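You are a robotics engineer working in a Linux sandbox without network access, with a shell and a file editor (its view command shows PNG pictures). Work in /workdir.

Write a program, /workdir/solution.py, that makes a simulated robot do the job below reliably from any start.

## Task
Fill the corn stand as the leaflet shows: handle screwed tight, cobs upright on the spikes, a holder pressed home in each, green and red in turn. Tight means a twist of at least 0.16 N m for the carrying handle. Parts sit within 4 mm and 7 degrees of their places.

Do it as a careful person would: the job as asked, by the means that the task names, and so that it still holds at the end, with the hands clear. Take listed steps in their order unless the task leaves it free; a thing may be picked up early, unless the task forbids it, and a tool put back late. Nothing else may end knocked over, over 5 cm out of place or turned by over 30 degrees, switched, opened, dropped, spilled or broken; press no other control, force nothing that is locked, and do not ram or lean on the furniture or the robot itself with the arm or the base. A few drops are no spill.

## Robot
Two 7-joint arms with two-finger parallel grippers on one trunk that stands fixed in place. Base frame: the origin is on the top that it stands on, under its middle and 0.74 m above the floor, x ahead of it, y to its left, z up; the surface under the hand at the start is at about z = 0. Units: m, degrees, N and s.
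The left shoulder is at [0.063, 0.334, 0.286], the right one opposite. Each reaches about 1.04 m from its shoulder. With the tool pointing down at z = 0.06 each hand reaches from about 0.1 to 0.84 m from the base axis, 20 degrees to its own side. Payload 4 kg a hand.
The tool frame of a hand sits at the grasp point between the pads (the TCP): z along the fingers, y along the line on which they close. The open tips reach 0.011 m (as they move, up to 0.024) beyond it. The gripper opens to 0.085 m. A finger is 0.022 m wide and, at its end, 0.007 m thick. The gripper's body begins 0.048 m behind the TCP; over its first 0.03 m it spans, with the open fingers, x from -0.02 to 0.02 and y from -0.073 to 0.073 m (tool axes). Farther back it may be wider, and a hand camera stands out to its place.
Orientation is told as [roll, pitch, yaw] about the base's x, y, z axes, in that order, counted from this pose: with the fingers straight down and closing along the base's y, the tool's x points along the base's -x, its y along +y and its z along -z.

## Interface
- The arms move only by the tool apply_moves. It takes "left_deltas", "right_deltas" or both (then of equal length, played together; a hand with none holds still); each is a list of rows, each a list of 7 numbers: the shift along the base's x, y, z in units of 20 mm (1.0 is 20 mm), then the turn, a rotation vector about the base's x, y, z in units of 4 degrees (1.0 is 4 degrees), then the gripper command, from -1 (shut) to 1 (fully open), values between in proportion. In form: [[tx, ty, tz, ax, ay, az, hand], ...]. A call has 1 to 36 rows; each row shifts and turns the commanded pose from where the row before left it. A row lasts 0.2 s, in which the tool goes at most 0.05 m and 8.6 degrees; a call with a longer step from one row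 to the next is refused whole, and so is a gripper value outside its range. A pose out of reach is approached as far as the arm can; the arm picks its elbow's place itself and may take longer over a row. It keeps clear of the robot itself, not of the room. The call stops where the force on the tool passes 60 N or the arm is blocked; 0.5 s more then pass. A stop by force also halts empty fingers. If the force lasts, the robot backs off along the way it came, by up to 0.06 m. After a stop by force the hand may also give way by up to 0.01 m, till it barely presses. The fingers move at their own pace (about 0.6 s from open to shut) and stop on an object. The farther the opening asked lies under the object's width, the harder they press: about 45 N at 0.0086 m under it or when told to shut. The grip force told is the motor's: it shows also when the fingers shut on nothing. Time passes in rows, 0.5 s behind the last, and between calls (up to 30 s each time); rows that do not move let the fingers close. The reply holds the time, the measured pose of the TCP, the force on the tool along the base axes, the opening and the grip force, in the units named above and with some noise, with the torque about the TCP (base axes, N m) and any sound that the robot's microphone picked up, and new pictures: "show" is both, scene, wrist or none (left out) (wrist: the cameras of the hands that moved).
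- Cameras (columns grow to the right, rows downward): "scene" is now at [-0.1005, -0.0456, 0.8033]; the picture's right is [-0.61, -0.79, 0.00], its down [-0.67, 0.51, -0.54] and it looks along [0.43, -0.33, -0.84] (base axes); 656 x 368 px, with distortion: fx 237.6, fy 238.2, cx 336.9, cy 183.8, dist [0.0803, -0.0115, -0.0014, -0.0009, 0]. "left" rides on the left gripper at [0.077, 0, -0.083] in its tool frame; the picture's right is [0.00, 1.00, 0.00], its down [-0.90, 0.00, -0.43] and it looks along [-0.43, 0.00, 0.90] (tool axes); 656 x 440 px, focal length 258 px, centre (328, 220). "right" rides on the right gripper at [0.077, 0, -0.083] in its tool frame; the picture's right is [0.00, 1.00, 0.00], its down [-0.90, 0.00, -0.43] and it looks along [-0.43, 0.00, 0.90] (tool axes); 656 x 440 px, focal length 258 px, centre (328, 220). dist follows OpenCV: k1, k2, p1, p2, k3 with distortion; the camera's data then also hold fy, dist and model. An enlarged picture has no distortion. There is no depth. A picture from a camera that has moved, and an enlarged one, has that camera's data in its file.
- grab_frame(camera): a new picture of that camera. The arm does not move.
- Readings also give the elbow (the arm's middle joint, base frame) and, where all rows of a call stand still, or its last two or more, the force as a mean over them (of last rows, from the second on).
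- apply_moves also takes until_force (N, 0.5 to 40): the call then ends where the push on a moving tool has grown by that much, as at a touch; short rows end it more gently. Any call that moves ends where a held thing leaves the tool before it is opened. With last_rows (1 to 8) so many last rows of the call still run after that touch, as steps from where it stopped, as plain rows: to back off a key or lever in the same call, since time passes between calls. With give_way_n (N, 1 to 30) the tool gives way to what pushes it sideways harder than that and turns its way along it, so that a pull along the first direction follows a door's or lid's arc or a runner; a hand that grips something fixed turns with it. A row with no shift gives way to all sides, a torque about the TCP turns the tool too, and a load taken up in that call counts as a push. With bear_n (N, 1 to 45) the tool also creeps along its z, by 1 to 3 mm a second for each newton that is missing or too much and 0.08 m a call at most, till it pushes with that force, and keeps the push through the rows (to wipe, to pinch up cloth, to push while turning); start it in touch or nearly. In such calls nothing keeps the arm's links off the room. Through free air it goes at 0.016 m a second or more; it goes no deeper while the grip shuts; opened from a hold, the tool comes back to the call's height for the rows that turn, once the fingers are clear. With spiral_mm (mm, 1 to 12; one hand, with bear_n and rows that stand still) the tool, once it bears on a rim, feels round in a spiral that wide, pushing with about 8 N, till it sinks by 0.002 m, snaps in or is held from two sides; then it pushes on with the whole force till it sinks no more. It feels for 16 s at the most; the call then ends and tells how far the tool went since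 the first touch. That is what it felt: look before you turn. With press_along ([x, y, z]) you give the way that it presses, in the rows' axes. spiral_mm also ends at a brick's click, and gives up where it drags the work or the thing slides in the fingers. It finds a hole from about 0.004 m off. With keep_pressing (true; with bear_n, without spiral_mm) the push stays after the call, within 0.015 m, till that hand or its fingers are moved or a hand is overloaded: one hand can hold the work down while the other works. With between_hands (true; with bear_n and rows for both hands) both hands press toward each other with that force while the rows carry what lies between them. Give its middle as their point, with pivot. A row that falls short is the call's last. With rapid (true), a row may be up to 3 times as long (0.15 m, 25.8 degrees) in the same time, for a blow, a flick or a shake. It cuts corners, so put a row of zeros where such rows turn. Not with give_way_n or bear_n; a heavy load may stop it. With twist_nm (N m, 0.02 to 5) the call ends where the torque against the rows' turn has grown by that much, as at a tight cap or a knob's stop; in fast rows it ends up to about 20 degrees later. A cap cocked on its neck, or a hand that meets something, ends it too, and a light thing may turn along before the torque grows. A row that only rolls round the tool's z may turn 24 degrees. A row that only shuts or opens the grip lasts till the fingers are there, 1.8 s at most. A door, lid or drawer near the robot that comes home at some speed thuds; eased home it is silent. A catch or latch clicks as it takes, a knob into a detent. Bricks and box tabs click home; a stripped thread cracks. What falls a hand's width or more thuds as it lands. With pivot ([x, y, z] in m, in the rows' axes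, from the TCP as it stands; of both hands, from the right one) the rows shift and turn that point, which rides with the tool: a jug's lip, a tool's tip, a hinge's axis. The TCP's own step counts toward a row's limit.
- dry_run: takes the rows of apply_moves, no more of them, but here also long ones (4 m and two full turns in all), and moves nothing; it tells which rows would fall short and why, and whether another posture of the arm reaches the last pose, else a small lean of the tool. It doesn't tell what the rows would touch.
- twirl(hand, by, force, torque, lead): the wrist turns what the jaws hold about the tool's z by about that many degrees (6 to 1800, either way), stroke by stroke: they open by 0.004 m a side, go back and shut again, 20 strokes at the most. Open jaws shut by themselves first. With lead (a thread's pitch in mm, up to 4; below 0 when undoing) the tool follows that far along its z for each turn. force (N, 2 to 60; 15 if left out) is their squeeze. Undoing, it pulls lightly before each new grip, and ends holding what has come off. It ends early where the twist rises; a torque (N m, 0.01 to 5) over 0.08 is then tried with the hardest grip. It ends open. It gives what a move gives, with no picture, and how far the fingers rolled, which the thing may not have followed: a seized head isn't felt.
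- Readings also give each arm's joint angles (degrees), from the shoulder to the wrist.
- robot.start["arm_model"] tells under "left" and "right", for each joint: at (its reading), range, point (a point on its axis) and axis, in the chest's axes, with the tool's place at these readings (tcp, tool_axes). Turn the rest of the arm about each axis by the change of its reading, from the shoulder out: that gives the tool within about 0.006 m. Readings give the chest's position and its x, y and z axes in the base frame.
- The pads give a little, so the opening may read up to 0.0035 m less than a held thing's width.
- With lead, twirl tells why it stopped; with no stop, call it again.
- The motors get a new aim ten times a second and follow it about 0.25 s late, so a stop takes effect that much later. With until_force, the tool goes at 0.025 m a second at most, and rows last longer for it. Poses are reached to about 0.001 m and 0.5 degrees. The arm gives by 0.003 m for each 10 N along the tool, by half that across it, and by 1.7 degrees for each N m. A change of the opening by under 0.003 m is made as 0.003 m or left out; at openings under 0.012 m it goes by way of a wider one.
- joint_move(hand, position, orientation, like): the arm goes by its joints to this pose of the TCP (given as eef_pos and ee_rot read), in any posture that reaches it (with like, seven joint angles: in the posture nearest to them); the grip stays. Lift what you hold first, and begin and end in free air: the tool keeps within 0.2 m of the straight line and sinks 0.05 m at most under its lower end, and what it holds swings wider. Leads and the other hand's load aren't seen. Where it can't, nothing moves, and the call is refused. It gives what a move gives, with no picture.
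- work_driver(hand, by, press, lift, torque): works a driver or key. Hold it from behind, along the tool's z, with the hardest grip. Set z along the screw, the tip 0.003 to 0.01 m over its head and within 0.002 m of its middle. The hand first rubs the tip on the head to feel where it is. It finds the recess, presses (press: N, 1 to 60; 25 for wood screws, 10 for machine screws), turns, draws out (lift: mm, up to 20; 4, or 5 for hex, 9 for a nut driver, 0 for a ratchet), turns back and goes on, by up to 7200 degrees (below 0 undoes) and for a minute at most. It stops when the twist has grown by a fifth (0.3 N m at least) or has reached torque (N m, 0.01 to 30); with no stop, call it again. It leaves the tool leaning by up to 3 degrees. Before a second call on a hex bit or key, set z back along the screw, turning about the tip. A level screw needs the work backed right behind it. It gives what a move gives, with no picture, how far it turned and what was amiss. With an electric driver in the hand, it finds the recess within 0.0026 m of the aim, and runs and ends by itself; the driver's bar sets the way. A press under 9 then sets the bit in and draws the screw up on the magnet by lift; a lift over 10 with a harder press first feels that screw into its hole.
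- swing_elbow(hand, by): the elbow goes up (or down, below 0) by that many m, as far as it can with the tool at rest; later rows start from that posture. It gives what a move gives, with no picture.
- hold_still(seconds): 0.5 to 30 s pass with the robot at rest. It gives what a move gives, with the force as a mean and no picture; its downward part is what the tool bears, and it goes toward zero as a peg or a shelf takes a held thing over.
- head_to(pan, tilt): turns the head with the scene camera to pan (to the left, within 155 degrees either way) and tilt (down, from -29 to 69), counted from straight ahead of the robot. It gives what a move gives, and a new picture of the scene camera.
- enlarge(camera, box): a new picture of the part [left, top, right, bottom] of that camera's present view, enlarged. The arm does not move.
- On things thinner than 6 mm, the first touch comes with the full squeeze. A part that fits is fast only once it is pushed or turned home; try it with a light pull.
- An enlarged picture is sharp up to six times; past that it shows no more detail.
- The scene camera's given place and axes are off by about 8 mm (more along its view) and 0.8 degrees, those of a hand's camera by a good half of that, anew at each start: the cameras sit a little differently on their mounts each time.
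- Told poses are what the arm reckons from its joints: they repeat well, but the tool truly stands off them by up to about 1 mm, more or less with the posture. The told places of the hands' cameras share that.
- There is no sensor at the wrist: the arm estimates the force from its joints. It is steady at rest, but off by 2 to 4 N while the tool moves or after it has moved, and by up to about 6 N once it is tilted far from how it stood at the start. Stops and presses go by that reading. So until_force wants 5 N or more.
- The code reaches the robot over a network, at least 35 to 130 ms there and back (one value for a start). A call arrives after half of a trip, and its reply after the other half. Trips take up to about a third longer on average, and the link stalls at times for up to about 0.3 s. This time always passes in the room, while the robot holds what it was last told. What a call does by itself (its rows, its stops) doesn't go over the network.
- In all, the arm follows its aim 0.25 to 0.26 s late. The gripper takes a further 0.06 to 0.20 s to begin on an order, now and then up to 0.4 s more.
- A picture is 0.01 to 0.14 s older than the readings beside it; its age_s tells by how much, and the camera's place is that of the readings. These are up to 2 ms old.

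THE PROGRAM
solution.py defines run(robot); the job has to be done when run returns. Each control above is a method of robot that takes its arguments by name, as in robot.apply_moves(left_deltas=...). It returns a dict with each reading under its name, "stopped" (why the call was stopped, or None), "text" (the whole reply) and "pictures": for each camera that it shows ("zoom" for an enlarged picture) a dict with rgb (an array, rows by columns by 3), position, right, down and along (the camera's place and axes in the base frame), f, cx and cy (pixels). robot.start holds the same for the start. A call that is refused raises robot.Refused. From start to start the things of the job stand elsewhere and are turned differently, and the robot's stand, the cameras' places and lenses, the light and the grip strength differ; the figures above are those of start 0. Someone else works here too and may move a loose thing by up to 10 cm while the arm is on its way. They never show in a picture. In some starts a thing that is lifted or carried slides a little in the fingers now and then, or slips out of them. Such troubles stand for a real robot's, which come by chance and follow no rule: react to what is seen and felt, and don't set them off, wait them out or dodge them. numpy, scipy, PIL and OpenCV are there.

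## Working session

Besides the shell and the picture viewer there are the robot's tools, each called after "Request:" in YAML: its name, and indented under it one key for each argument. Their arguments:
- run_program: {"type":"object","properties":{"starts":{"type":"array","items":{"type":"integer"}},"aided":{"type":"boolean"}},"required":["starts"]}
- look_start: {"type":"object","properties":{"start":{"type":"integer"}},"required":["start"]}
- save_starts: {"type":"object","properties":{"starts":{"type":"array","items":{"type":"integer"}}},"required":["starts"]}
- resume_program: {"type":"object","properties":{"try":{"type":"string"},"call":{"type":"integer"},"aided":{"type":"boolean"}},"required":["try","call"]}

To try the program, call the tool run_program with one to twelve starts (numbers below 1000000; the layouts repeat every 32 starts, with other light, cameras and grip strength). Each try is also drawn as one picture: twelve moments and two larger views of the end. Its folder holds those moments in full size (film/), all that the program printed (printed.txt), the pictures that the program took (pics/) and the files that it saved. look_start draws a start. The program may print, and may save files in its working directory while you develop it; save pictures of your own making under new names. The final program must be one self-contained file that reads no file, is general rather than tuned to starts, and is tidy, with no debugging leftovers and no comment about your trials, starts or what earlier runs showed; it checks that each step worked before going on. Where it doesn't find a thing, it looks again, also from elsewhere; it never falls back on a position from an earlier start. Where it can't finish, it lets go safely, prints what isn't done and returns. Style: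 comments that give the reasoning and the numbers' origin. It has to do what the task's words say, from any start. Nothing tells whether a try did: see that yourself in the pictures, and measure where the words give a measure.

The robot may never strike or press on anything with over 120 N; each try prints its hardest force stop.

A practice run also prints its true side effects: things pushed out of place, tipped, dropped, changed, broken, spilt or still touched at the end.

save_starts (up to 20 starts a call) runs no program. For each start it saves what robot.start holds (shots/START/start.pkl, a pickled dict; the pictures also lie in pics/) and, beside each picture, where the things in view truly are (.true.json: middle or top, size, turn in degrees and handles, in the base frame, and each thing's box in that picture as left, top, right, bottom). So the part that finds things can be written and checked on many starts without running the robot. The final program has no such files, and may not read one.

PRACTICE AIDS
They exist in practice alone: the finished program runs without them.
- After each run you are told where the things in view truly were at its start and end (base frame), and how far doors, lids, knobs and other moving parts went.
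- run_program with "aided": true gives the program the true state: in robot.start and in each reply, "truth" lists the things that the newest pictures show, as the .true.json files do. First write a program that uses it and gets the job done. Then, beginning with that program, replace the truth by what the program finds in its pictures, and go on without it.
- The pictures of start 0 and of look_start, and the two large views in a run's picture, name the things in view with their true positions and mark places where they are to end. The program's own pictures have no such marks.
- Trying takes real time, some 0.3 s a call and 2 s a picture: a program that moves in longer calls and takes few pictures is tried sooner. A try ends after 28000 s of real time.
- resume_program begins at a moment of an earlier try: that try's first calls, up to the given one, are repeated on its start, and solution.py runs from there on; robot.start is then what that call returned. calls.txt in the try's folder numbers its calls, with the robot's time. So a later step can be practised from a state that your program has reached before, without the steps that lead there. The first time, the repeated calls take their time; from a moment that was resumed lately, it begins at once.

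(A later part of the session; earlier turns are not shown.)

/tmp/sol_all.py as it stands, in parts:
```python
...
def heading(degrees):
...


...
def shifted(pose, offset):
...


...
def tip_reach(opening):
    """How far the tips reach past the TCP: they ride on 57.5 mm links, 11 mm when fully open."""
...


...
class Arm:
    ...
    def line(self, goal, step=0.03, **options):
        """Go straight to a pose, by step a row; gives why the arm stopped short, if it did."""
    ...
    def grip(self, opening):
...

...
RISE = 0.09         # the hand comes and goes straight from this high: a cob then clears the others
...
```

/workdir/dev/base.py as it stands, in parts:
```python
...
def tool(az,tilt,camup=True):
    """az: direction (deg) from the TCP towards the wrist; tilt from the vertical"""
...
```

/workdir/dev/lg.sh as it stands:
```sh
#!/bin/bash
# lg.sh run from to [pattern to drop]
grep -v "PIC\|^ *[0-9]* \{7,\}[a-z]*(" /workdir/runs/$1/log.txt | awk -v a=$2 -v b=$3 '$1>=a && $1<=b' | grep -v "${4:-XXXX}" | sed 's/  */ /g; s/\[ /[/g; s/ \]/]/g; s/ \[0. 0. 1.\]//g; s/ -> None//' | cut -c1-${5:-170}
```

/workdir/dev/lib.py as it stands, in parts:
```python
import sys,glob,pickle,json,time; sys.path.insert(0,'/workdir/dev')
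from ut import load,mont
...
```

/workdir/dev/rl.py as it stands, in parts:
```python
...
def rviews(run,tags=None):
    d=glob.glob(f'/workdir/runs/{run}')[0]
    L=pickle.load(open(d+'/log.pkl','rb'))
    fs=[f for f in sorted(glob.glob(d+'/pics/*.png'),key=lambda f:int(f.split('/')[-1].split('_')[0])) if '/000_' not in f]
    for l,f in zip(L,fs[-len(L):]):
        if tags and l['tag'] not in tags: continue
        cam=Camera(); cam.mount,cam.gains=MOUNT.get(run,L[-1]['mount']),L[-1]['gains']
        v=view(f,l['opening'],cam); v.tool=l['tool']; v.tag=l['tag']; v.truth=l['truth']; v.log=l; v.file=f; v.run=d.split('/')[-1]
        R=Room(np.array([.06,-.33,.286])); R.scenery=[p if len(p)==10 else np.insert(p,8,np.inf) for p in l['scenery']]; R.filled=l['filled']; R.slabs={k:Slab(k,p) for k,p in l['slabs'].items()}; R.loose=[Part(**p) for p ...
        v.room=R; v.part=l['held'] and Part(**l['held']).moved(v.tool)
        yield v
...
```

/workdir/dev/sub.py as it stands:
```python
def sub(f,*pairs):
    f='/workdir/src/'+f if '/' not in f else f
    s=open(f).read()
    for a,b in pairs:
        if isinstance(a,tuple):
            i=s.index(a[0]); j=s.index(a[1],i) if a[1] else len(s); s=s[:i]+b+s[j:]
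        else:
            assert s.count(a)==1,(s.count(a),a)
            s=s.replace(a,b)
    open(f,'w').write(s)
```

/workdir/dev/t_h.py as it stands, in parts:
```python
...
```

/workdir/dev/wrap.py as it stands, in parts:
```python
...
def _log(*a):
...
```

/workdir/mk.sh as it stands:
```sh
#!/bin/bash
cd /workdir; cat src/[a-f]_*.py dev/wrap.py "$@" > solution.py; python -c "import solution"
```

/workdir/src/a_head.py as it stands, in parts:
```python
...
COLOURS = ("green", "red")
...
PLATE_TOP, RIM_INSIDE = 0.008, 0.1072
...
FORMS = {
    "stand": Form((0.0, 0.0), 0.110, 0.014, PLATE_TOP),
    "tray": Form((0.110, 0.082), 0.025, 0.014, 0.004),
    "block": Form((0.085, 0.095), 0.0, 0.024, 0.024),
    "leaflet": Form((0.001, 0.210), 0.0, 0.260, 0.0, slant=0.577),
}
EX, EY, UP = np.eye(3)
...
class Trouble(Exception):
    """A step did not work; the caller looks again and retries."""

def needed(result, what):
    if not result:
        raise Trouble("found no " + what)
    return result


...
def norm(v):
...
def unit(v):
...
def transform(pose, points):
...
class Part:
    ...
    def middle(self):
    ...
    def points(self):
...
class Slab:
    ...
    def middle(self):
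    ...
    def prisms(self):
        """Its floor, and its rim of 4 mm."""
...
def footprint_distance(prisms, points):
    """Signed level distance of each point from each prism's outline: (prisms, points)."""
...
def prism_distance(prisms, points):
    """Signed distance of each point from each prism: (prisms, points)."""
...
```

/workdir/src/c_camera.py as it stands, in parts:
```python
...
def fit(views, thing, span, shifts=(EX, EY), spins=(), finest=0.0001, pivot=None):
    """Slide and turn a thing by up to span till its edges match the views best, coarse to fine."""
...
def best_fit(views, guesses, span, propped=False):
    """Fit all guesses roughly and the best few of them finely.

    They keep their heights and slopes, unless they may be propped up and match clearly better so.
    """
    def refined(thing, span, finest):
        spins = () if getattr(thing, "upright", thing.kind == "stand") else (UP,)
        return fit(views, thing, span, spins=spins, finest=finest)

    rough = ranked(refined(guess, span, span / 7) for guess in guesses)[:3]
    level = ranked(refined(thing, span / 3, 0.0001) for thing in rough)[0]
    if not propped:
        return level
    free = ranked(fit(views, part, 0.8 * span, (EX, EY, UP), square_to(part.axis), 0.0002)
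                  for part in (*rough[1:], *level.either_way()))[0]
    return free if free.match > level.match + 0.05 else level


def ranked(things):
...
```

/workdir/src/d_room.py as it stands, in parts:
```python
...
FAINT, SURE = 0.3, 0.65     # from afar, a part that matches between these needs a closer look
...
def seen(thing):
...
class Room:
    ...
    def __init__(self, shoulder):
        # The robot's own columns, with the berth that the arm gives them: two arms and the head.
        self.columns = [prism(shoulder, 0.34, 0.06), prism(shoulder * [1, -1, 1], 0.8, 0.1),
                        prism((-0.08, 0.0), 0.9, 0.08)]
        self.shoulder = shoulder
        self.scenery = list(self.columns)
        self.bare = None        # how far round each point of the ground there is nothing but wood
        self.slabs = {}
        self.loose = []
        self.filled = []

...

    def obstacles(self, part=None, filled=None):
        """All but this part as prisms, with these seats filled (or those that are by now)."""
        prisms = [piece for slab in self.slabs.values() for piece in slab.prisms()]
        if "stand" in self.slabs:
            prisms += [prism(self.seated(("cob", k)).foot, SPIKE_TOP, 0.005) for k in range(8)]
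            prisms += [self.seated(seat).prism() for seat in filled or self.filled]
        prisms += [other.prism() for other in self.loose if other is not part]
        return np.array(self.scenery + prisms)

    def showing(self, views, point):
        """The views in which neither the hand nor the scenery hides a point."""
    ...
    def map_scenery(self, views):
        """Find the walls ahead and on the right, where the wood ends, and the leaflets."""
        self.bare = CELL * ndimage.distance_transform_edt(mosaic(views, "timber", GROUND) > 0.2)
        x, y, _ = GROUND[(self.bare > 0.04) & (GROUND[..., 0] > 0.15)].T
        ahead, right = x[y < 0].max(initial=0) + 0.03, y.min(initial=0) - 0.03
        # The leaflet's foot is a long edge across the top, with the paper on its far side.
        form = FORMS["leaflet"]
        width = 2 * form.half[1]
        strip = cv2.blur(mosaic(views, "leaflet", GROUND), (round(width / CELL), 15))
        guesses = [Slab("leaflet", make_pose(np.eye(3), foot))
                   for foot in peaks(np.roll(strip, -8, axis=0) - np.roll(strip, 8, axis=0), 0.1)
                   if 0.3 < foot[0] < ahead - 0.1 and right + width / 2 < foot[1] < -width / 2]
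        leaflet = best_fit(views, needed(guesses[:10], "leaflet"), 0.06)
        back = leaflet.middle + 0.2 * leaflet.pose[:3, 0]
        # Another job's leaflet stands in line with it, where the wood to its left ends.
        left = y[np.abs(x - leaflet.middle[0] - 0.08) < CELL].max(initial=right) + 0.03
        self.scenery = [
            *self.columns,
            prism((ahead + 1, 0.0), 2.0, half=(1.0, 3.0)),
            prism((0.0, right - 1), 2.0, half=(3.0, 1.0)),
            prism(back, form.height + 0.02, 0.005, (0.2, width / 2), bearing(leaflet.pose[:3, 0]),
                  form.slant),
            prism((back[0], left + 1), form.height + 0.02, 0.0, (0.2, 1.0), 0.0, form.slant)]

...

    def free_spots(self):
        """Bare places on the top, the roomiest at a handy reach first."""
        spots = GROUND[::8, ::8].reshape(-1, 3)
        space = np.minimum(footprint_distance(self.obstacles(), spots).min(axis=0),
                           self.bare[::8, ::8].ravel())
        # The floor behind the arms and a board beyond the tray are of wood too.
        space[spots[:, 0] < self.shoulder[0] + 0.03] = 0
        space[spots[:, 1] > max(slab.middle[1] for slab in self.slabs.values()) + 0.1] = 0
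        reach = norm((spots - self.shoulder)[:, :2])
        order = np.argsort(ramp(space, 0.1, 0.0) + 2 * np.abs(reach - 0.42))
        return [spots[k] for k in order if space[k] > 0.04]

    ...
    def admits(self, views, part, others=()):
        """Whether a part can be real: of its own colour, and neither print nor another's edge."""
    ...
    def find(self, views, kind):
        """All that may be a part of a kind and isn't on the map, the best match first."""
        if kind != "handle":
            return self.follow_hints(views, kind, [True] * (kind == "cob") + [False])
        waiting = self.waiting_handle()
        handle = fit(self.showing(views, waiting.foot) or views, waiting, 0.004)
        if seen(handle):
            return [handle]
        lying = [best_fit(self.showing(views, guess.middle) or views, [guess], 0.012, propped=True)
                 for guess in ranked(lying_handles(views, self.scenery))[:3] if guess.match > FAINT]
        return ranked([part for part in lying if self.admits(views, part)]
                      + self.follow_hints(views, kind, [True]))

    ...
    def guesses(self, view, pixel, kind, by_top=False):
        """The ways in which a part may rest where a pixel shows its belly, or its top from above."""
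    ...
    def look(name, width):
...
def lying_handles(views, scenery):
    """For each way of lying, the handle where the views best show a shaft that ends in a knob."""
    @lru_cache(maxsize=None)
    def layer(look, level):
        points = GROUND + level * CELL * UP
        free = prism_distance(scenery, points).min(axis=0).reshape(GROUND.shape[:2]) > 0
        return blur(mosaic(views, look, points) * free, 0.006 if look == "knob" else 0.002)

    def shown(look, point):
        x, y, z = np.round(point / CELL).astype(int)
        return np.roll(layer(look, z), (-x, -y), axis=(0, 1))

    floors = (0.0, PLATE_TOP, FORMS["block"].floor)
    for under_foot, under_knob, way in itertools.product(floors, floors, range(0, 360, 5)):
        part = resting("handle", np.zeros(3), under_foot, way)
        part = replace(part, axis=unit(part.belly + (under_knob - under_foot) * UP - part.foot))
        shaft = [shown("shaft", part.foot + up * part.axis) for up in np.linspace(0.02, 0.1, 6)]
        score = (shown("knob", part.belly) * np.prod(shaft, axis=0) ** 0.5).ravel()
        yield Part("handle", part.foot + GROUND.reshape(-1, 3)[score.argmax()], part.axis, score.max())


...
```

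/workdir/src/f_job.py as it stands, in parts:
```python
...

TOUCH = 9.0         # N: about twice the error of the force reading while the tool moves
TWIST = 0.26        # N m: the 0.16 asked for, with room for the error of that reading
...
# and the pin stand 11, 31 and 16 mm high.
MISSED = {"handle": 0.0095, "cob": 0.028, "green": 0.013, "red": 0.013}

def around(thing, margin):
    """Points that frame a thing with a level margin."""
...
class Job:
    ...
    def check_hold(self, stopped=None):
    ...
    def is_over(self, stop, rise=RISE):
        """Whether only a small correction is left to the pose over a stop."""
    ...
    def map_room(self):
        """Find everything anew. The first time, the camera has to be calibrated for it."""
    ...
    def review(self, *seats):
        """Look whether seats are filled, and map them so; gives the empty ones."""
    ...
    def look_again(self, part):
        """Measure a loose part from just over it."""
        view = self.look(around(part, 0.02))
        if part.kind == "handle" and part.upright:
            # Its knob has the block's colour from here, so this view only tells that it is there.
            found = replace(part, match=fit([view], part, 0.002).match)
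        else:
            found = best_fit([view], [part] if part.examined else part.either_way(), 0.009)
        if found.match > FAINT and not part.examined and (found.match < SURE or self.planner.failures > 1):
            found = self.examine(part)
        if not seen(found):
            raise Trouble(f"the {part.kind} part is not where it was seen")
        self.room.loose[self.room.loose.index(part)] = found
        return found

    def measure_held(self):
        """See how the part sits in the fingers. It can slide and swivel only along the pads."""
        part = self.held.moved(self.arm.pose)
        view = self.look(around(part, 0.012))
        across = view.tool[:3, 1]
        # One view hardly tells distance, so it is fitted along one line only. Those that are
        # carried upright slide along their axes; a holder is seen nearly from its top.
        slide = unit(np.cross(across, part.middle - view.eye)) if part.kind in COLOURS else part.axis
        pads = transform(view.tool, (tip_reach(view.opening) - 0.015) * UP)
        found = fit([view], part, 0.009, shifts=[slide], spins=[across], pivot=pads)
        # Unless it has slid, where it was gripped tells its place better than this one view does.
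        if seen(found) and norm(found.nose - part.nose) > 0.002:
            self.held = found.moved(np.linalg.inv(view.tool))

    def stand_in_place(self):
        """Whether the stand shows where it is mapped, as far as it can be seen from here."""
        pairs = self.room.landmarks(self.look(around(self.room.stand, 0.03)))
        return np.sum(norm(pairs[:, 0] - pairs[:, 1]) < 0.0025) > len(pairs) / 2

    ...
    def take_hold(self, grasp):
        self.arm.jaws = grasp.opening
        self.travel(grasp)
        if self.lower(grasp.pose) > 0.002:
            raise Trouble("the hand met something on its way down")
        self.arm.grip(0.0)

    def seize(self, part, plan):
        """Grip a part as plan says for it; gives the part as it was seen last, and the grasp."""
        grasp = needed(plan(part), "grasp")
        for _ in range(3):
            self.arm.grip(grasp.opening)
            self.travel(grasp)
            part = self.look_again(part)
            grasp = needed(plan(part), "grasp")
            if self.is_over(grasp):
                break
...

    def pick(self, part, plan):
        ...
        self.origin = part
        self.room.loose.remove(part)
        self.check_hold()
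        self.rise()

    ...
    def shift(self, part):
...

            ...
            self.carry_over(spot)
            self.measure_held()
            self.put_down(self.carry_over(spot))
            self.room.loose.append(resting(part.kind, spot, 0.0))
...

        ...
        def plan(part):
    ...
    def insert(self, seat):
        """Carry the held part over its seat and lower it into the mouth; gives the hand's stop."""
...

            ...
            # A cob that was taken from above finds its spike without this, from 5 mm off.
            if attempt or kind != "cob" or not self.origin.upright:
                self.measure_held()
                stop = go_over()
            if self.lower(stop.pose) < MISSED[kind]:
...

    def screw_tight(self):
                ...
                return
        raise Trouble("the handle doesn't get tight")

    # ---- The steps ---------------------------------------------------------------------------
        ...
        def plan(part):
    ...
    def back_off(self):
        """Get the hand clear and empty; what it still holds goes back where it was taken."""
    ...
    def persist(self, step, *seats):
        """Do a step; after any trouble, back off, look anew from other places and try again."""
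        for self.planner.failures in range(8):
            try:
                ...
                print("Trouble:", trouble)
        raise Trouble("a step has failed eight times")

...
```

View /tmp/a.png

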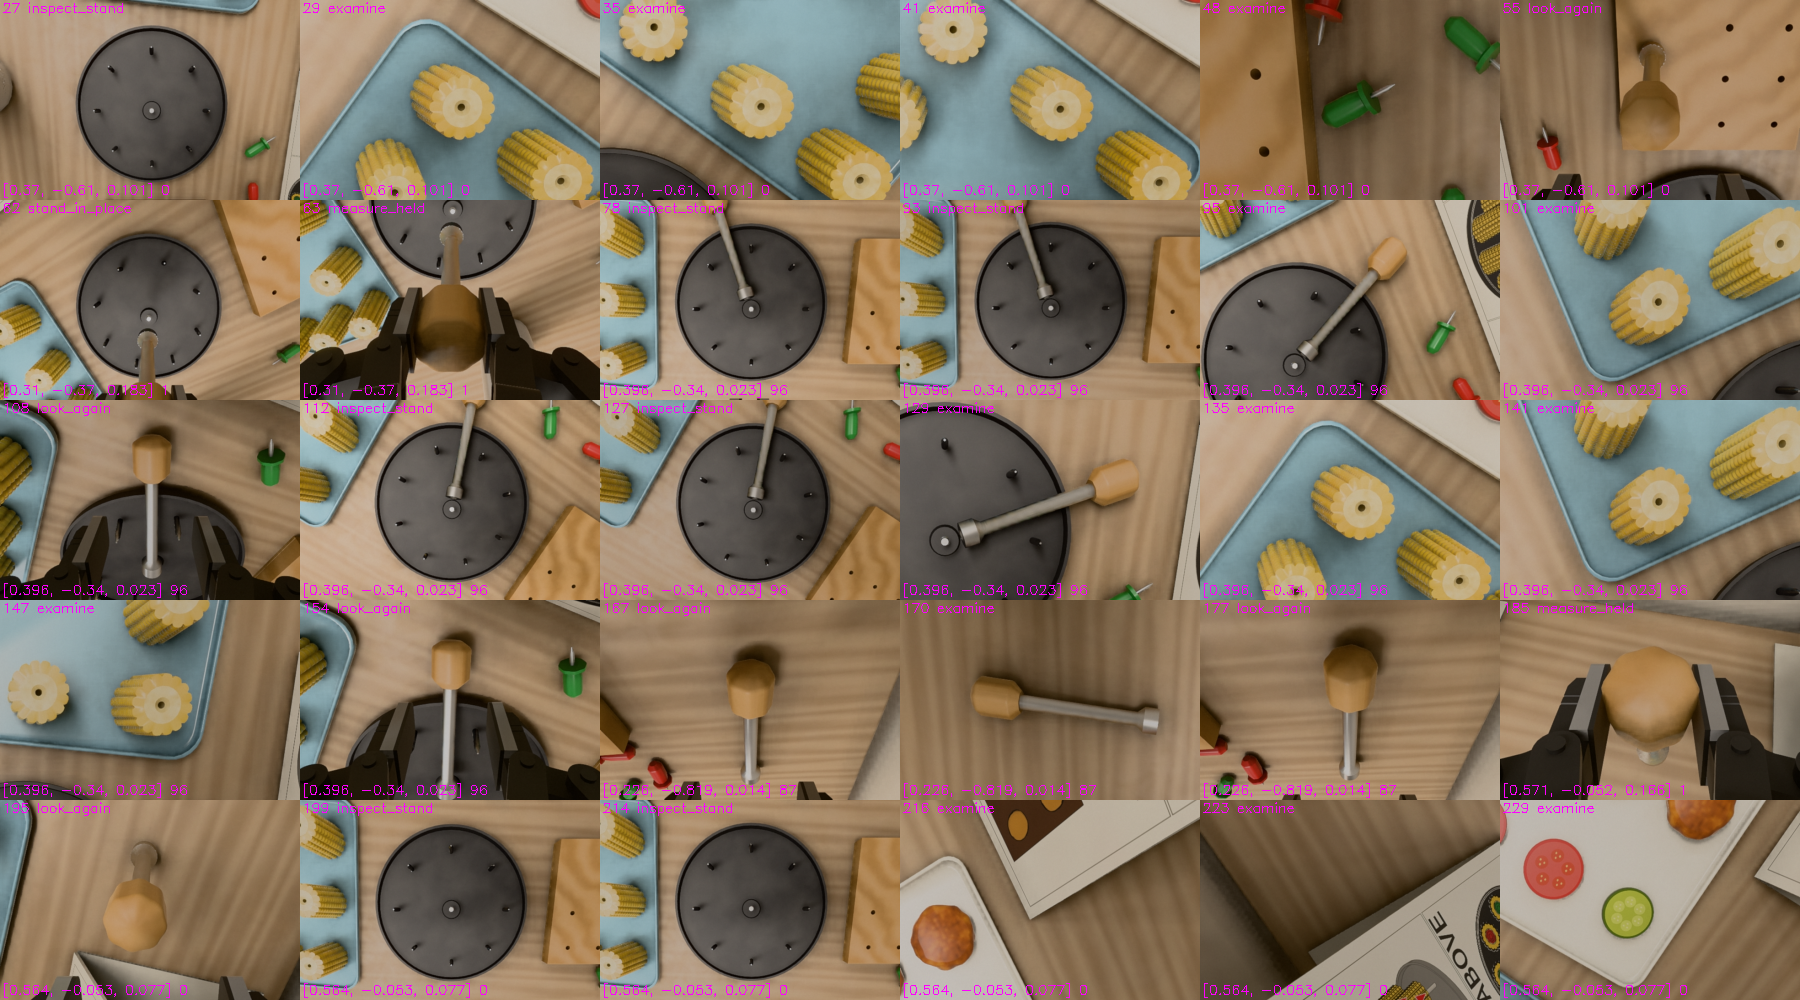

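```bash
cd /workdir; cat dev/x_stud.py; grep -l "def _run" runs/02[1-3]*/solution.py | head; for d in runs/02[1-3]*; do echo $d; cut -c1-200 $d/printed.txt | head -14; done; for d in runs/020* runs/032*; do echo -n "${d:5} "; grep -m1 -A9 "fit measure_held handle" $d/log.txt | awk '/fit measure_held/&&!a++{sub(/.*\] \[/,"");printf "%s ",$0} / lower /&&!b++{sub(/.*-> /,"");printf "| %s ",$0} /press/&&!c++{sub(/.*at /,"");printf "| %s",$0}' | sed 's/  */ /g; s/\[ /[/g; s/op 3[0-9.]*//g'; echo; done
```

```text
def _run(robot):
    J=Job(robot); J.park_left_arm(); J.map_room(); P=J.planner; R=J.room; A=J.arm; J.inspect_stand()
    foot=R.seated(HANDLE_SEAT).foot
    J.pick(R.loose[0],lambda p:P.take(p,foot,A.joints))
    st=P.set_down(J.held,foot,A.joints,R.obstacles()); J.travel(st); F0=A.force
    def rel(): return ((A.pose[:3,3]-st.pose[:3,3])@st.pose[:3,:3]*1000).round(1),(A.force-F0).round(0)
    for ax,off,sp in((1,0,0),(1,2,0),(1,3,0),(1,4,0),(1,5.5,0),(1,0,1),(1,5.5,1),(0,3,0),(0,5,1)):
        g=shifted(st.pose,off/1000*st.pose[:3,ax]); A.line(shifted(g,.025*UP),.005); J.lower(g); a=rel()
        A.rows(np.zeros(3),np.zeros(3),8,bear_n=10,**({'spiral_mm':6} if sp else {})); print(ax,off,sp,*a,*rel(),(A.reading['stopped'] or '')[-90:]); A.aim=A.pose
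        A.line(shifted(A.aim,.03*UP),.005); A.swing(shifted(st.pose,.04*UP),A.joints)
    J.lower(st.pose)
    for k in range(4):
        s=A.rows(np.zeros(3),-UP*50.,7,bear_n=6); A.aim=A.pose; a=rel()
        s2=A.line(shifted(A.aim,.006*UP),.0005,until_force=8); print('turn',*a,'pull',bool(s2),*rel())
        J.lower(shifted(A.aim,-.01*UP))
    A.grip(.05); J.held=None; J.rise()
runs/02[1-3]*
020_start64 -0.007 -0.003 1. ] m0.76) d [0.3 0.1 0.4] | 0.0050 at [338.3 -382.4 158.6] F [-2. -0. 0.]  | [338.4 -382.4 158.6] F [-3. -0. 5.] 
020_start65  0.003 -0.006 1. ] m0.67) d [0. 0.2 0.9] | 0.0052 at [309.5 -569.7 158.8] F [-0. 0. 1.]  | [309.6 -569.7 158.8] F [-1. 1. 5.] 
020_start66 -0.005 -0.019 1. ] m0.67) d [0.4 0.7 0.9] | 0.0062 at [309.9 -369.5 159. ] F [0. 0. -1.]  | [309.9 -369.5 159. ] F [0. 0. -1.] 
020_start67 -0.003 0.01 1. ] m0.71) d [-0. -0.5 2.3] | 0.0077 at [310.3 -567.8 159.2] F [0. 0. -1.]  | [310.3 -568. 159.2] F [-1. 4. 4.] 
020_start68 0.002 0. 1. ] m0.75) d [0. 0. 0.6] | 0.0053 at [308. -366.2 158.9] F [-0. -2. 0.]  | [308.1 -366.2 158.9] F [-1. -2. 3.] 
020_start69 -0.001 0.003 1. ] m0.72) d [0.1 -0. 0.6] | 0.0049 at [90.8 -634.4 158.3] F [1. 3. 2.]  | [90.8 -634.4 158.3] F [1. 3. 4.] 
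020_start70 -0.002 -0.001 1. ] m0.71) d [-0. 0.2 1.1] | 0.0051 at [310.2 -569.1 158.3] F [-2. -0. 1.]  | [310.3 -569.2 158.3] F [-3. 1. 4.] 
020_start71 -0. -0.003 1. ] m0.73) d [0. 0.2 3. ] | 0.0081 at [309.9 -569. 158.6] F [-1. 1. 1.]  
020_start72 -0. -0.002 1. ] m0.76) d [-0.1 0.1 1.9] | 0.0049 at [259.5 -370.2 158.3] F [-2. -1. 1.]  | [259.6 -370.2 158.3] F [-2. -2. 1.] 
032_start67 -0.009 -0.002 1. ] m0.73) d [0.5 -0. 1.5] | 0.0049 at [310.6 -569.2 158.5] F [3. -1. -1.]  | [310.6 -569.2 158.5] F [2. -0. 3.] 
032_start68 -0.006 -0.001 1. ] m0.75) d [0.3 0.1 -0.7] | 0.0051 at [307.7 -366.5 158.7] F [-0. -1. 1.]  | [307.7 -366.5 158.7] F [-0. -1. 1.] 
032_start73  0.006 -0.015 1. ] m0.70) d [-0.2 0.9 -0.2] | 0.0057 at [309.7 -569.5 159.5] F [0. 0. -1.]  | [309.7 -569.4 159.4] F [0. -0. 4.] 
032_start74 -0. -0.002 1. ] m0.74) d [0.1 0.3 -0.4] | 0.0053 at [204.9 -579.7 158.8] F [0. -2. -0.]  | [205. -579.8 158.8] F [0. -1. 2.] 
032_start75 0.002 0.003 1. ] m0.74) d [0. 0. 0.2] | 0.0050 at [310.4 -570.2 158.5] F [-0. -1. 1.]  | [310.4 -570.2 158.5] F [-0. -1. 4.] 
032_start76 -0.004 -0.001 1. ] m0.76) d [0.4 0.1 -0.4] | 0.0051 at [281.7 -372.8 158.8] F [-0. 1. 1.]  | [281.7 -372.8 158.7] F [-2. 1. 7.] 
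032_start77 -0.007 -0.001 1. ] m0.77) d [0.4 0.1 0.8] | 0.0049 at [308.2 -568.8 158.3] F [-1. 1. 2.]  | [308.3 -568.9 158.3] F [-3. 3. 2.] 
032_start78 -0.01 0.013 1. ] m0.70) d [0.6 -0.5 0.9] | 0.0060 at [310.8 -570.6 159.5] F [-1. -1. 0.]  | [310.8 -570.6 159.5] F [-2. -1. 3.] 
032_start79 -0.029 0.015 0.999] m0.72) d [1.7 -1. -0.4] | 0.0077 at [310.9 -370.5 162.1] F [0. 0. 0.]  | [310.4 -370.1 162.2] F [0. 0. 4.] 
032_start80 0.001 0.003 1. ] m0.71) d [-0. -0.1 1.3] | 0.0050 at [309.8 -369.5 158.6] F [2. 2. 2.]  | [309.8 -369.5 158.6] F [3. 3. 4.] 
032_start81 -0. -0.003 1. ] m0.75) d [0. 0.2 0.6] | 0.0049 at [310.3 -370. 158.4] F [-1. -0. 2.]  | [310.4 -370. 158.4] F [-2. 0. 5.] 
032_start82 -0.003 -0.004 1. ] m0.67) d [0.3 0.1 0.6] | 0.0052 at [310.2 -370.2 158.5] F [1. -2. 1.]  | [310.3 -370.2 158.5] F [1. -2. 4.] grep: runs/02[1-3]*/solution.py: No such file or directory
cut: 'runs/02[1-3]*/printed.txt': No such file or directory
```

```bash
cd /workdir/dev && cat > /tmp/e.py <<'E'
import sys; sys.path.insert(0,'/workdir/dev')
from sub import sub
sub('a_head.py',('''def needed(''','''class Rethink(Trouble):
    """A closer look has spoilt the plan, but nothing was touched and the map is sound."""


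def needed('''))
sub('c_camera.py',('''free.match > level.match + 0.05 else''','''free.match > max(level.match, 0.5) + 0.05 else'''))
sub('d_room.py',
('''        self.slabs = {}
''','''        self.far_end = None     # the x of the leaflet's foot, beyond which the view is poor
        self.slabs = {}
'''),
('''        back = leaflet.middle''','''        self.far_end = leaflet.middle[0]
        back = leaflet.middle'''),
('''    def free_spots(self):
        """Bare places on the top, the''','''    def free_spots(self, part=None):
        """Bare places for a part, the'''),
('''footprint_distance(self.obstacles(), spots)''','''footprint_distance(self.obstacles(part), spots)'''),
('''        space[spots[:, 0] < self.shoulder[0] + 0.03] = 0
''','''        space[(spots[:, 0] < self.shoulder[0] + 0.03) | (spots[:, 0] > self.far_end)] = 0
'''),
('''        prisms = [piece for slab in self.slabs.values() for piece in slab.prisms()]
''','''        prisms = self.furniture()
'''),
('''    def obstacles(self''','''    def furniture(self):
        return [piece for slab in self.slabs.values() for piece in slab.prisms()]

    def obstacles(self'''),
(('''        lying = [best_fit(self.showing(views, guess.middle) or''','''        return ranked([part for part in lying'''),'''        guesses = [guess for guess in ranked(lying_handles(views, self.scenery))
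                   if prism_distance(self.furniture(), guess.points()).min() > -0.005]
        lying = [best_fit(self.showing(views, guess.middle) or views, [guess], 0.012)
                 for guess in guesses[:6]]
'''),
('''        return ranked([part for part in lying if self.admits(views, part)]
''','''        return ranked(ranked(part for part in lying if self.admits(views, part))[:2]
'''),
('''    floors = (0.0, PLATE_TOP, FORMS["block"].floor)
''','''    floors = np.arange(0.0, 0.035, 0.008)       # an end that juts over an edge rises above it
'''),
('''itertools.product(floors, floors, range(0, 360, 5))''','''itertools.product(floors, floors[:4], range(0, 360, 5))'''))
sub('f_job.py',
('''        if found.match > FAINT and not part.examined and (''','''        if not part.examined and ('''),
(('''    def measure_held(self''','''    def stand_in_place'''),'''    def measure_held(self, hanging=False):
        """See how the part sits in the fingers.

        It can slide and swivel only along the pads; hanging from them untouched, it can only sink.
        """
        part = self.held.moved(self.arm.pose)
        view = self.look(around(part, 0.012))
        across = view.tool[:3, 1]
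        # One view hardly tells distance, so it is fitted along one line only. Those that were
        # taken upright slide along their axes; the others are seen nearly from their tops.
        slide = part.axis if self.origin.upright else unit(np.cross(across, part.middle - view.eye))
        pads = transform(view.tool, (tip_reach(view.opening) - 0.015) * UP)
        found = fit([view], part, 0.009, [slide], [] if hanging else [across], pivot=pads)
        # Unless it has slid, where it was gripped tells its place better than this one view does.
        moved = part.nose - found.nose
        if seen(found) and (moved[2] if hanging else norm(moved)) > 0.002:
            self.held = found.moved(np.linalg.inv(view.tool))

'''),
('''            grasp = needed(plan(part), "grasp")
            if self.is_over(grasp):''','''            grasp = plan(part)
            if not grasp:
                raise Rethink(f"the {part.kind} part can't be taken as planned")
            if self.is_over(grasp):'''),
('''            if attempt or kind != "cob" or not self.origin.upright:
                self.measure_held()
''','''            hanging = not attempt and kind not in COLOURS and self.origin.upright
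            if not (hanging and kind == "cob"):
                self.measure_held(hanging)
'''),
('''            self.measure_held()
            self.put_down''','''            self.measure_held(self.origin.upright)
            self.put_down'''),
('"handle": 0.0095','"handle": 0.008'),
('''                return
        raise Trouble("the handle doesn't get tight")''','''                return
            if self.arm.opening < 0.008:
                break
        raise Trouble("the handle doesn't get tight")'''),
(('''        for self.planner.failures in range(8):''','''        raise Trouble("a step has'''),'''        disturbed = False
        for self.planner.failures in range(10):
            try:
                if disturbed:
                    self.back_off()
                    if self.calibrated:
                        self.review(*seats)
                if disturbed or not self.calibrated:
                    self.map_room()
                return step(*seats)
            except (Trouble, self.robot.Refused) as trouble:
                print("Trouble:", trouble)
                disturbed = not isinstance(trouble, Rethink)
'''),('eight times','ten times'))
E
python /tmp/e.py; grep -n "slide = " -B3 ../src/f_job.py | head; cd ..; grep -h "fit measure_held [gr]" -B12 runs/032_*/log.txt | grep -A12 "seize \(red\|green\)([^)]*\[0. 0. 1.\]" | grep "pick ->\|fit measure_held" | sed 's/  */ /g' | cut -c1-150 | head; dev/lg.sh 032_start67 180 420 "travel\|fit \| >\|inspect\|rise\|seize\|review\|lower" 170 | head -20
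```

```text
258-        across = view.tool[:3, 1]
259-        # One view hardly tells distance, so it is fitted along one line only. Those that were
260-        # taken upright slide along their axes; the others are seen nearly from their tops.
261:        slide = part.axis if self.origin.upright else unit(np.cross(across, part.middle - view.eye))
 667 pick -> None held red([ 0.1 -0. 36.4] [-0. -0. -1.] m0.75)
 670 fit measure_held red([ 364.2 -311.4 165.7] [-0.025 -0.012 1. ] m0.74) d [-0.3 -0.2 -0.5]
 248 screw_tight at [310.1 -569. 152.7] F [2. -1. -2.] op 46.8
 254 fill
 258 look_again green([297.9 -737.4 24.] m0.74) -> green([298.7 -738.2 24.] m0.76)
 268 STOP apply_moves stopped in row 3 (right hand): the held thing left the tool; the commanded pose is now the measured one
 274 look_again green([298.7 -738.2 24.] m0.76) -> green([317.8 -741.7 24.] m0.68)
 306 examine green([317.8 -741.7 24.] m0.68) -> green([307.8 -739.1 34.8] m0.76)
 306 look_again green([317.8 -741.7 24.] m0.68) -> green([307.8 -739.1 34.8] m0.76)
 311 look_again green([307.8 -739.1 34.8] m0.76) -> green([307.6 -738.8 34.8] m0.77)
 329 !look_again Trouble('the green part is not where it was seen')
 329 !free_holders Trouble('the green part is not where it was seen')
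 333 back_off
 351 JM odd [58. 4. -4. 85. 0. 81. -0.] [16. 2. -2. 101. 5. 70. -34.] [33. 1. 17. 101. 5. 70. -33.] dt 8.8 e 0.4
 377 examine cob([237.3 -304.4 4.] m0.64) -> cob([237.6 -304.7 4.] m0.70)
 389 examine cob([237.3 -236.8 4.] m0.59) -> cob([237.7 -237.1 4.] m0.73)
 389 map_room
 389 free_holders
 417 look_again cob([401.7 -304.1 4.] m0.83) -> cob([401.8 -304.4 4.] m0.87)
```

```bash
cd /workdir/dev && cat > /tmp/e.py <<'E'
import sys; sys.path.insert(0,'/workdir/dev')
from sub import sub
sub('f_job.py',(('''        # One view hardly tells distance''','''        pads = transform'''),'''        # One view hardly tells distance, so it is fitted along one line only. A long part that was
        # taken upright slides along its axis; the others are seen nearly from their tops.
        slide = unit(np.cross(across, part.middle - view.eye))
        if self.origin.upright and part.kind not in COLOURS:
            slide = part.axis
'''))
E
python /tmp/e.py; sed -i "s/R.filled=l\['filled'\];/R.filled=l['filled']; R.far_end=.52;/" rl.py x_res.py; python t_h.py; cat t_slip.py; python t_slip.py '01*' '020_*' '032_*' | cut -c1-150 | tail -32
```

```text
1008 tilt 104 sv 0.62 (102) false [0.58 0.47] n22 | m0.59 e[ 0. -0. -4.] tilt 102 | m0.65 e[ 0. -0.  1.] tilt 103
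1011 tilt 0 sv 0.71 (0) false [0.51 0.51] n11 | m0.73 e[ 0.  1. -1.] tilt 0 | m0.75 e[1. 0. 1.] tilt 1
1017 tilt 0 sv 0.67 (0) false [0.49 0.48] n23 | m0.69 e[ 1.  1. -1.] tilt 0 | m0.72 e[1. 1. 1.] tilt 0
1022 tilt 88 sv 0.64 (81) false [0.58 0.55] n15 | m0.64 e[ 1. -1.  1.] tilt 81 | m0.66 e[-0.  1.  1.] tilt 86
1023 tilt 0 sv 0.70 (0) false [0.63 0.51] n16 | m0.74 e[-0.  0. -1.] tilt 0 | m0.75 e[-0.  1.  0.] tilt 1
1029 tilt 0 sv 0.72 (0) false [0.51 0.5 ] n15 | m0.71 e[ 0. -1. -1.] tilt 0 | m0.73 e[ 0. -1.  1.] tilt 0
1054 tilt 95 sv 0.59 (95) false [0.53 0.46] n18 | m0.63 e[-1. -0. -0.] tilt 95 | m0.64 e[-0. -0. -1.] tilt 93
1068 tilt 103 sv 0.62 (98) false [0.55 0.5 ] n20 | m0.63 e[ 2. -0.  1.] tilt 98 | m0.63 e[ 3. -1.  3.] tilt 100
import glob,sys,re
for f in sorted(sum((glob.glob(f'/workdir/runs/{p}/log.txt') for p in sys.argv[1:]),[])):
    L=[re.sub(' +',' ',l).strip() for l in open(f)]; n=0
    for i,l in enumerate(L):
        if ' >pick' in l: n+=1; pk=l
        if ' lower ' in l: tl=int(l.split()[0])
        if 'slipped' in l and 'slipped' not in L[i-1]:
            snd=[x.split('SOUND')[1] for x in L[i-3:i+9] if 'SOUND' in x]
            nxt=next((x for x in L[i:] if ' >pick' in x),'')
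            print(f.split('/')[-2],'pick',n,l.split()[1],'dt',int(l.split()[0])-tl,pk.split(None,2)[2][:26],snd,'->',nxt.split(None,2)[-1][:52])
014_start34 pick 7 !pick dt 1 cob([366.2 -39.4 4. ] [0.  [] -> cob([ 368.5 -106.5 4. ] [0. 0. 1.] m0.78) plan
015_start62 pick 7 !rise dt 3 cob([ 366.4 -187.5 4. ] [0 [] -> cob([360.2 -50.7 4. ] [0. 0. 1.] m0.91) plan
019_start38 pick 3 !rise dt 3 cob([ 381.7 -390.9 4. ] [0 [] -> cob([ 382.2 -391.5 4. ] [0. 0. 1.] m0.73) plan
019_start38 pick 7 !rise dt 3 cob([ 300.2 -254.6 4. ] [0 [] -> cob([ 309.4 -266.9 4. ] [0. 0. 1.] m0.81) plan
019_start38 pick 11 !lower dt 13 green([ 243.4 -974.1 10.8] [] -> green([ 98.9 -839.6 10.8] [-0.13 -0.984 -0.122] m0.8
019_start39 pick 3 !pick dt 2 cob([ 355.8 -246.3 4. ] [0 [] -> cob([ 432.4 -385.1 4. ] [0. 0. 1.] m0.85) plan
019_start40 pick 12 !travel dt 8 red([ 44.1 -598.2 10.8] [- [' heard: thud'] -> red([ 346. -743.3 10.8] [ 0.941 0.317 -0.122] m0.80)
019_start40 pick 13 !rise dt 3 red([ 346. -743.3 10.8] [  [' heard: thud'] -> red([ 375.5 -734.4 10.8] [ 0.954 0.274 -0.122] m0.79
019_start62 pick 8 !travel dt 8 red([ 398.5 -504.2 10.8] [ [' heard: thud'] -> cob([360. -50.5 4. ] [0. 0. 1.] m0.88) plan
019_start62 pick 10 !rise dt 4 cob([ 367. -187.6 4. ] [0. [] -> cob([ 365.9 -187.9 4. ] [0. 0. 1.] m0.85) plan
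019_start62 pick 14 !rise dt 3 green([ 44.1 -478.8 10.8]  [] -> green([ 19.6 -526.1 10.8] [-0.426 -0.896 -0.122] m0.
019_start62 pick 21 !rise dt 3 green([ 147.6 -484.4 10.8] [] -> green([ 147.2 -483. 10.8] [ 0.317 0.941 -0.122] m0.7
020_start65 pick 3 !pick dt 2 cob([ 355.5 -393.8 4. ] [0 [] -> cob([ 437.7 -395.2 4. ] [0. 0. 1.] m0.89) plan
020_start67 pick 11 !travel dt 4 green([ 298.5 -737.4 24. ] [] -> green([ 254.4 -734.8 24. ] [0. 0. 1.] m0.57) plan
020_start67 pick 12 !travel dt 5 green([ 254.4 -734.8 24. ] [] -> green([ 87.7 -790.9 10.8] [-0.959 0.254 -0.122] m0.7
020_start70 pick 2 !travel dt 5 cob([ 382.8 -254.7 4. ] [0 [' heard: thud'] -> cob([ 381.8 -390.5 4. ] [0. 0. 1.] m0.83) plan
020_start70 pick 9 !rise dt 3 cob([ 217.3 -389.5 4. ] [0 [] -> cob([ 225.6 -392.6 4. ] [0. 0. 1.] m0.75) plan
020_start72 pick 7 !rise dt 3 cob([322.4 -61.7 4. ] [0.  [] -> cob([320.3 -60.8 4. ] [0. 0. 1.] m0.85) plan
020_start72 pick 19 !travel dt 6 red([ 242.8 -823.1 10.8] [ [' heard: thud'] -> red([ 477.6 -793.7 10.8] [ 0.993 -0.008 -0.122] m0.8
032_start68 pick 17 !travel dt 12 green([ 180.9 -726.3 10.8] [' heard: thud'] -> green([ 307.5 -800.9 10.8] [ 0.99 -0.068 -0.122] m0.
032_start73 pick 8 !pick dt 2 cob([ 277.7 -267.3 4. ] [0 [] -> cob([ 372.3 -292.9 4. ] [0. 0. 1.] m0.91) plan
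032_start75 pick 6 !pick dt 1 cob([ 326.6 -240.7 4. ] [0 [] -> cob([ 339.6 -315.7 4. ] [0. 0. 1.] m0.79) plan
032_start78 pick 4 !rise dt 3 cob([ 355.6 -322. 4. ] [0. [] -> cob([ 353. -322.8 4. ] [0. 0. 1.] m0.88) plan
032_start78 pick 6 !travel dt 7 cob([ 273.5 -389.5 4. ] [0 [' heard: thud'] -> cob([ 272.9 -255.1 4. ] [0. 0. 1.] m0.77) plan
032_start81 pick 4 !pick dt 2 cob([388.7 -45.2 4. ] [0.  [] -> cob([306.3 -49.4 4. ] [0. 0. 1.] m0.77) plan
```

```bash
cd /workdir/dev && cat > x_inj.py <<'E'
import os
_rng=np.random.default_rng(int(os.getcwd().split('start')[-1])); _mode=[None]; _cnt={}
def _drop(J,v):
    A=J.arm; _log('INJECT',_mode[0],J.held.moved(A.pose)); print('inject',_mode[0],J.held.kind); _mode[0]=None
    A.jaws=A.opening+.005; A.line(shifted(A.aim,v+1e-5),max(norm(v)/3,1e-3)); A.line(shifted(A.aim,.03*UP),.012); A.grip(0.); J.check_hold('left the tool')
_p=Job.pick; _r=Job.rise; _s=Job.swing; _l=Job.lower
def pick(J,part,plan):
    k=part.kind; _cnt[k]=_cnt.get(k,0)+1; p=(.6 if _cnt[k]==1 else 0) if k=='handle' else .25
    _mode[0]=_rng.choice(['lift','travel','seat'],p=[.35,.55,.1]) if _rng.random()<p else None
    return _p(J,part,plan)
def rise(J,h=RISE):
    if J.held and _mode[0]=='lift': _r(J,_rng.uniform(.02,.08)); _drop(J,.02*UP+.003*heading(_rng.uniform(0,360)))
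    return _r(J,h)
def swing(J,a,b,goal=None):
    if J.held and _mode[0]=='travel':
        f=_rng.uniform(.1,.9); _s(J,a,a+f*(b-a)); F=J.kinematics.forward
        _drop(J,.02*unit(F(a+(f+.02)*(b-a))[0][:3,3]-F(a+f*(b-a))[0][:3,3]))
    return _s(J,a,b,goal)
def lower(J,goal):
    if J.held and _mode[0]=='seat': J.arm.line(shifted(goal,_rng.uniform(.03,.08)*UP),.005); _drop(J,0*UP)
    return _l(J,goal)
Job.pick,Job.rise,Job.swing,Job.lower=pick,rise,swing,lower
E
cat > /tmp/e.py <<'E'
import sys; sys.path.insert(0,'/workdir/dev')
from sub import sub
sub('f_job.py',('''        self.arm.grip(0.0)
''','''        self.arm.grip(0.0)
        if self.arm.opening < EMPTY:
            raise Trouble("the fingers shut on nothing")
'''),('''        self.room.loose.remove(part)
        self.check_hold()
''','''        self.room.loose.remove(part)
'''),('''TOUCH = 9.0 ''','''EMPTY = 0.008       # an opening under half the width of the thinnest part
TOUCH = 9.0 '''))
E
python /tmp/e.py; sed -i 's/arm.opening \([<>]\) 0.008/arm.opening \1 EMPTY/' ../src/f_job.py; cd ..; ./mk.sh dev/x_inj.py
```

```text
Traceback (most recent call last):
  File "<string>", line 1, in <module>
    import solution
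  File "/workdir/solution.py", line 2029, in <module>
    _rng=np.random.default_rng(int(os.getcwd().split('start')[-1])); _mode=[None]; _cnt={}
                               ~~~^^^^^^^^^^^^^^^^^^^^^^^^^^^^^^^^
ValueError: invalid literal for int() with base 10: '/workdir'
```

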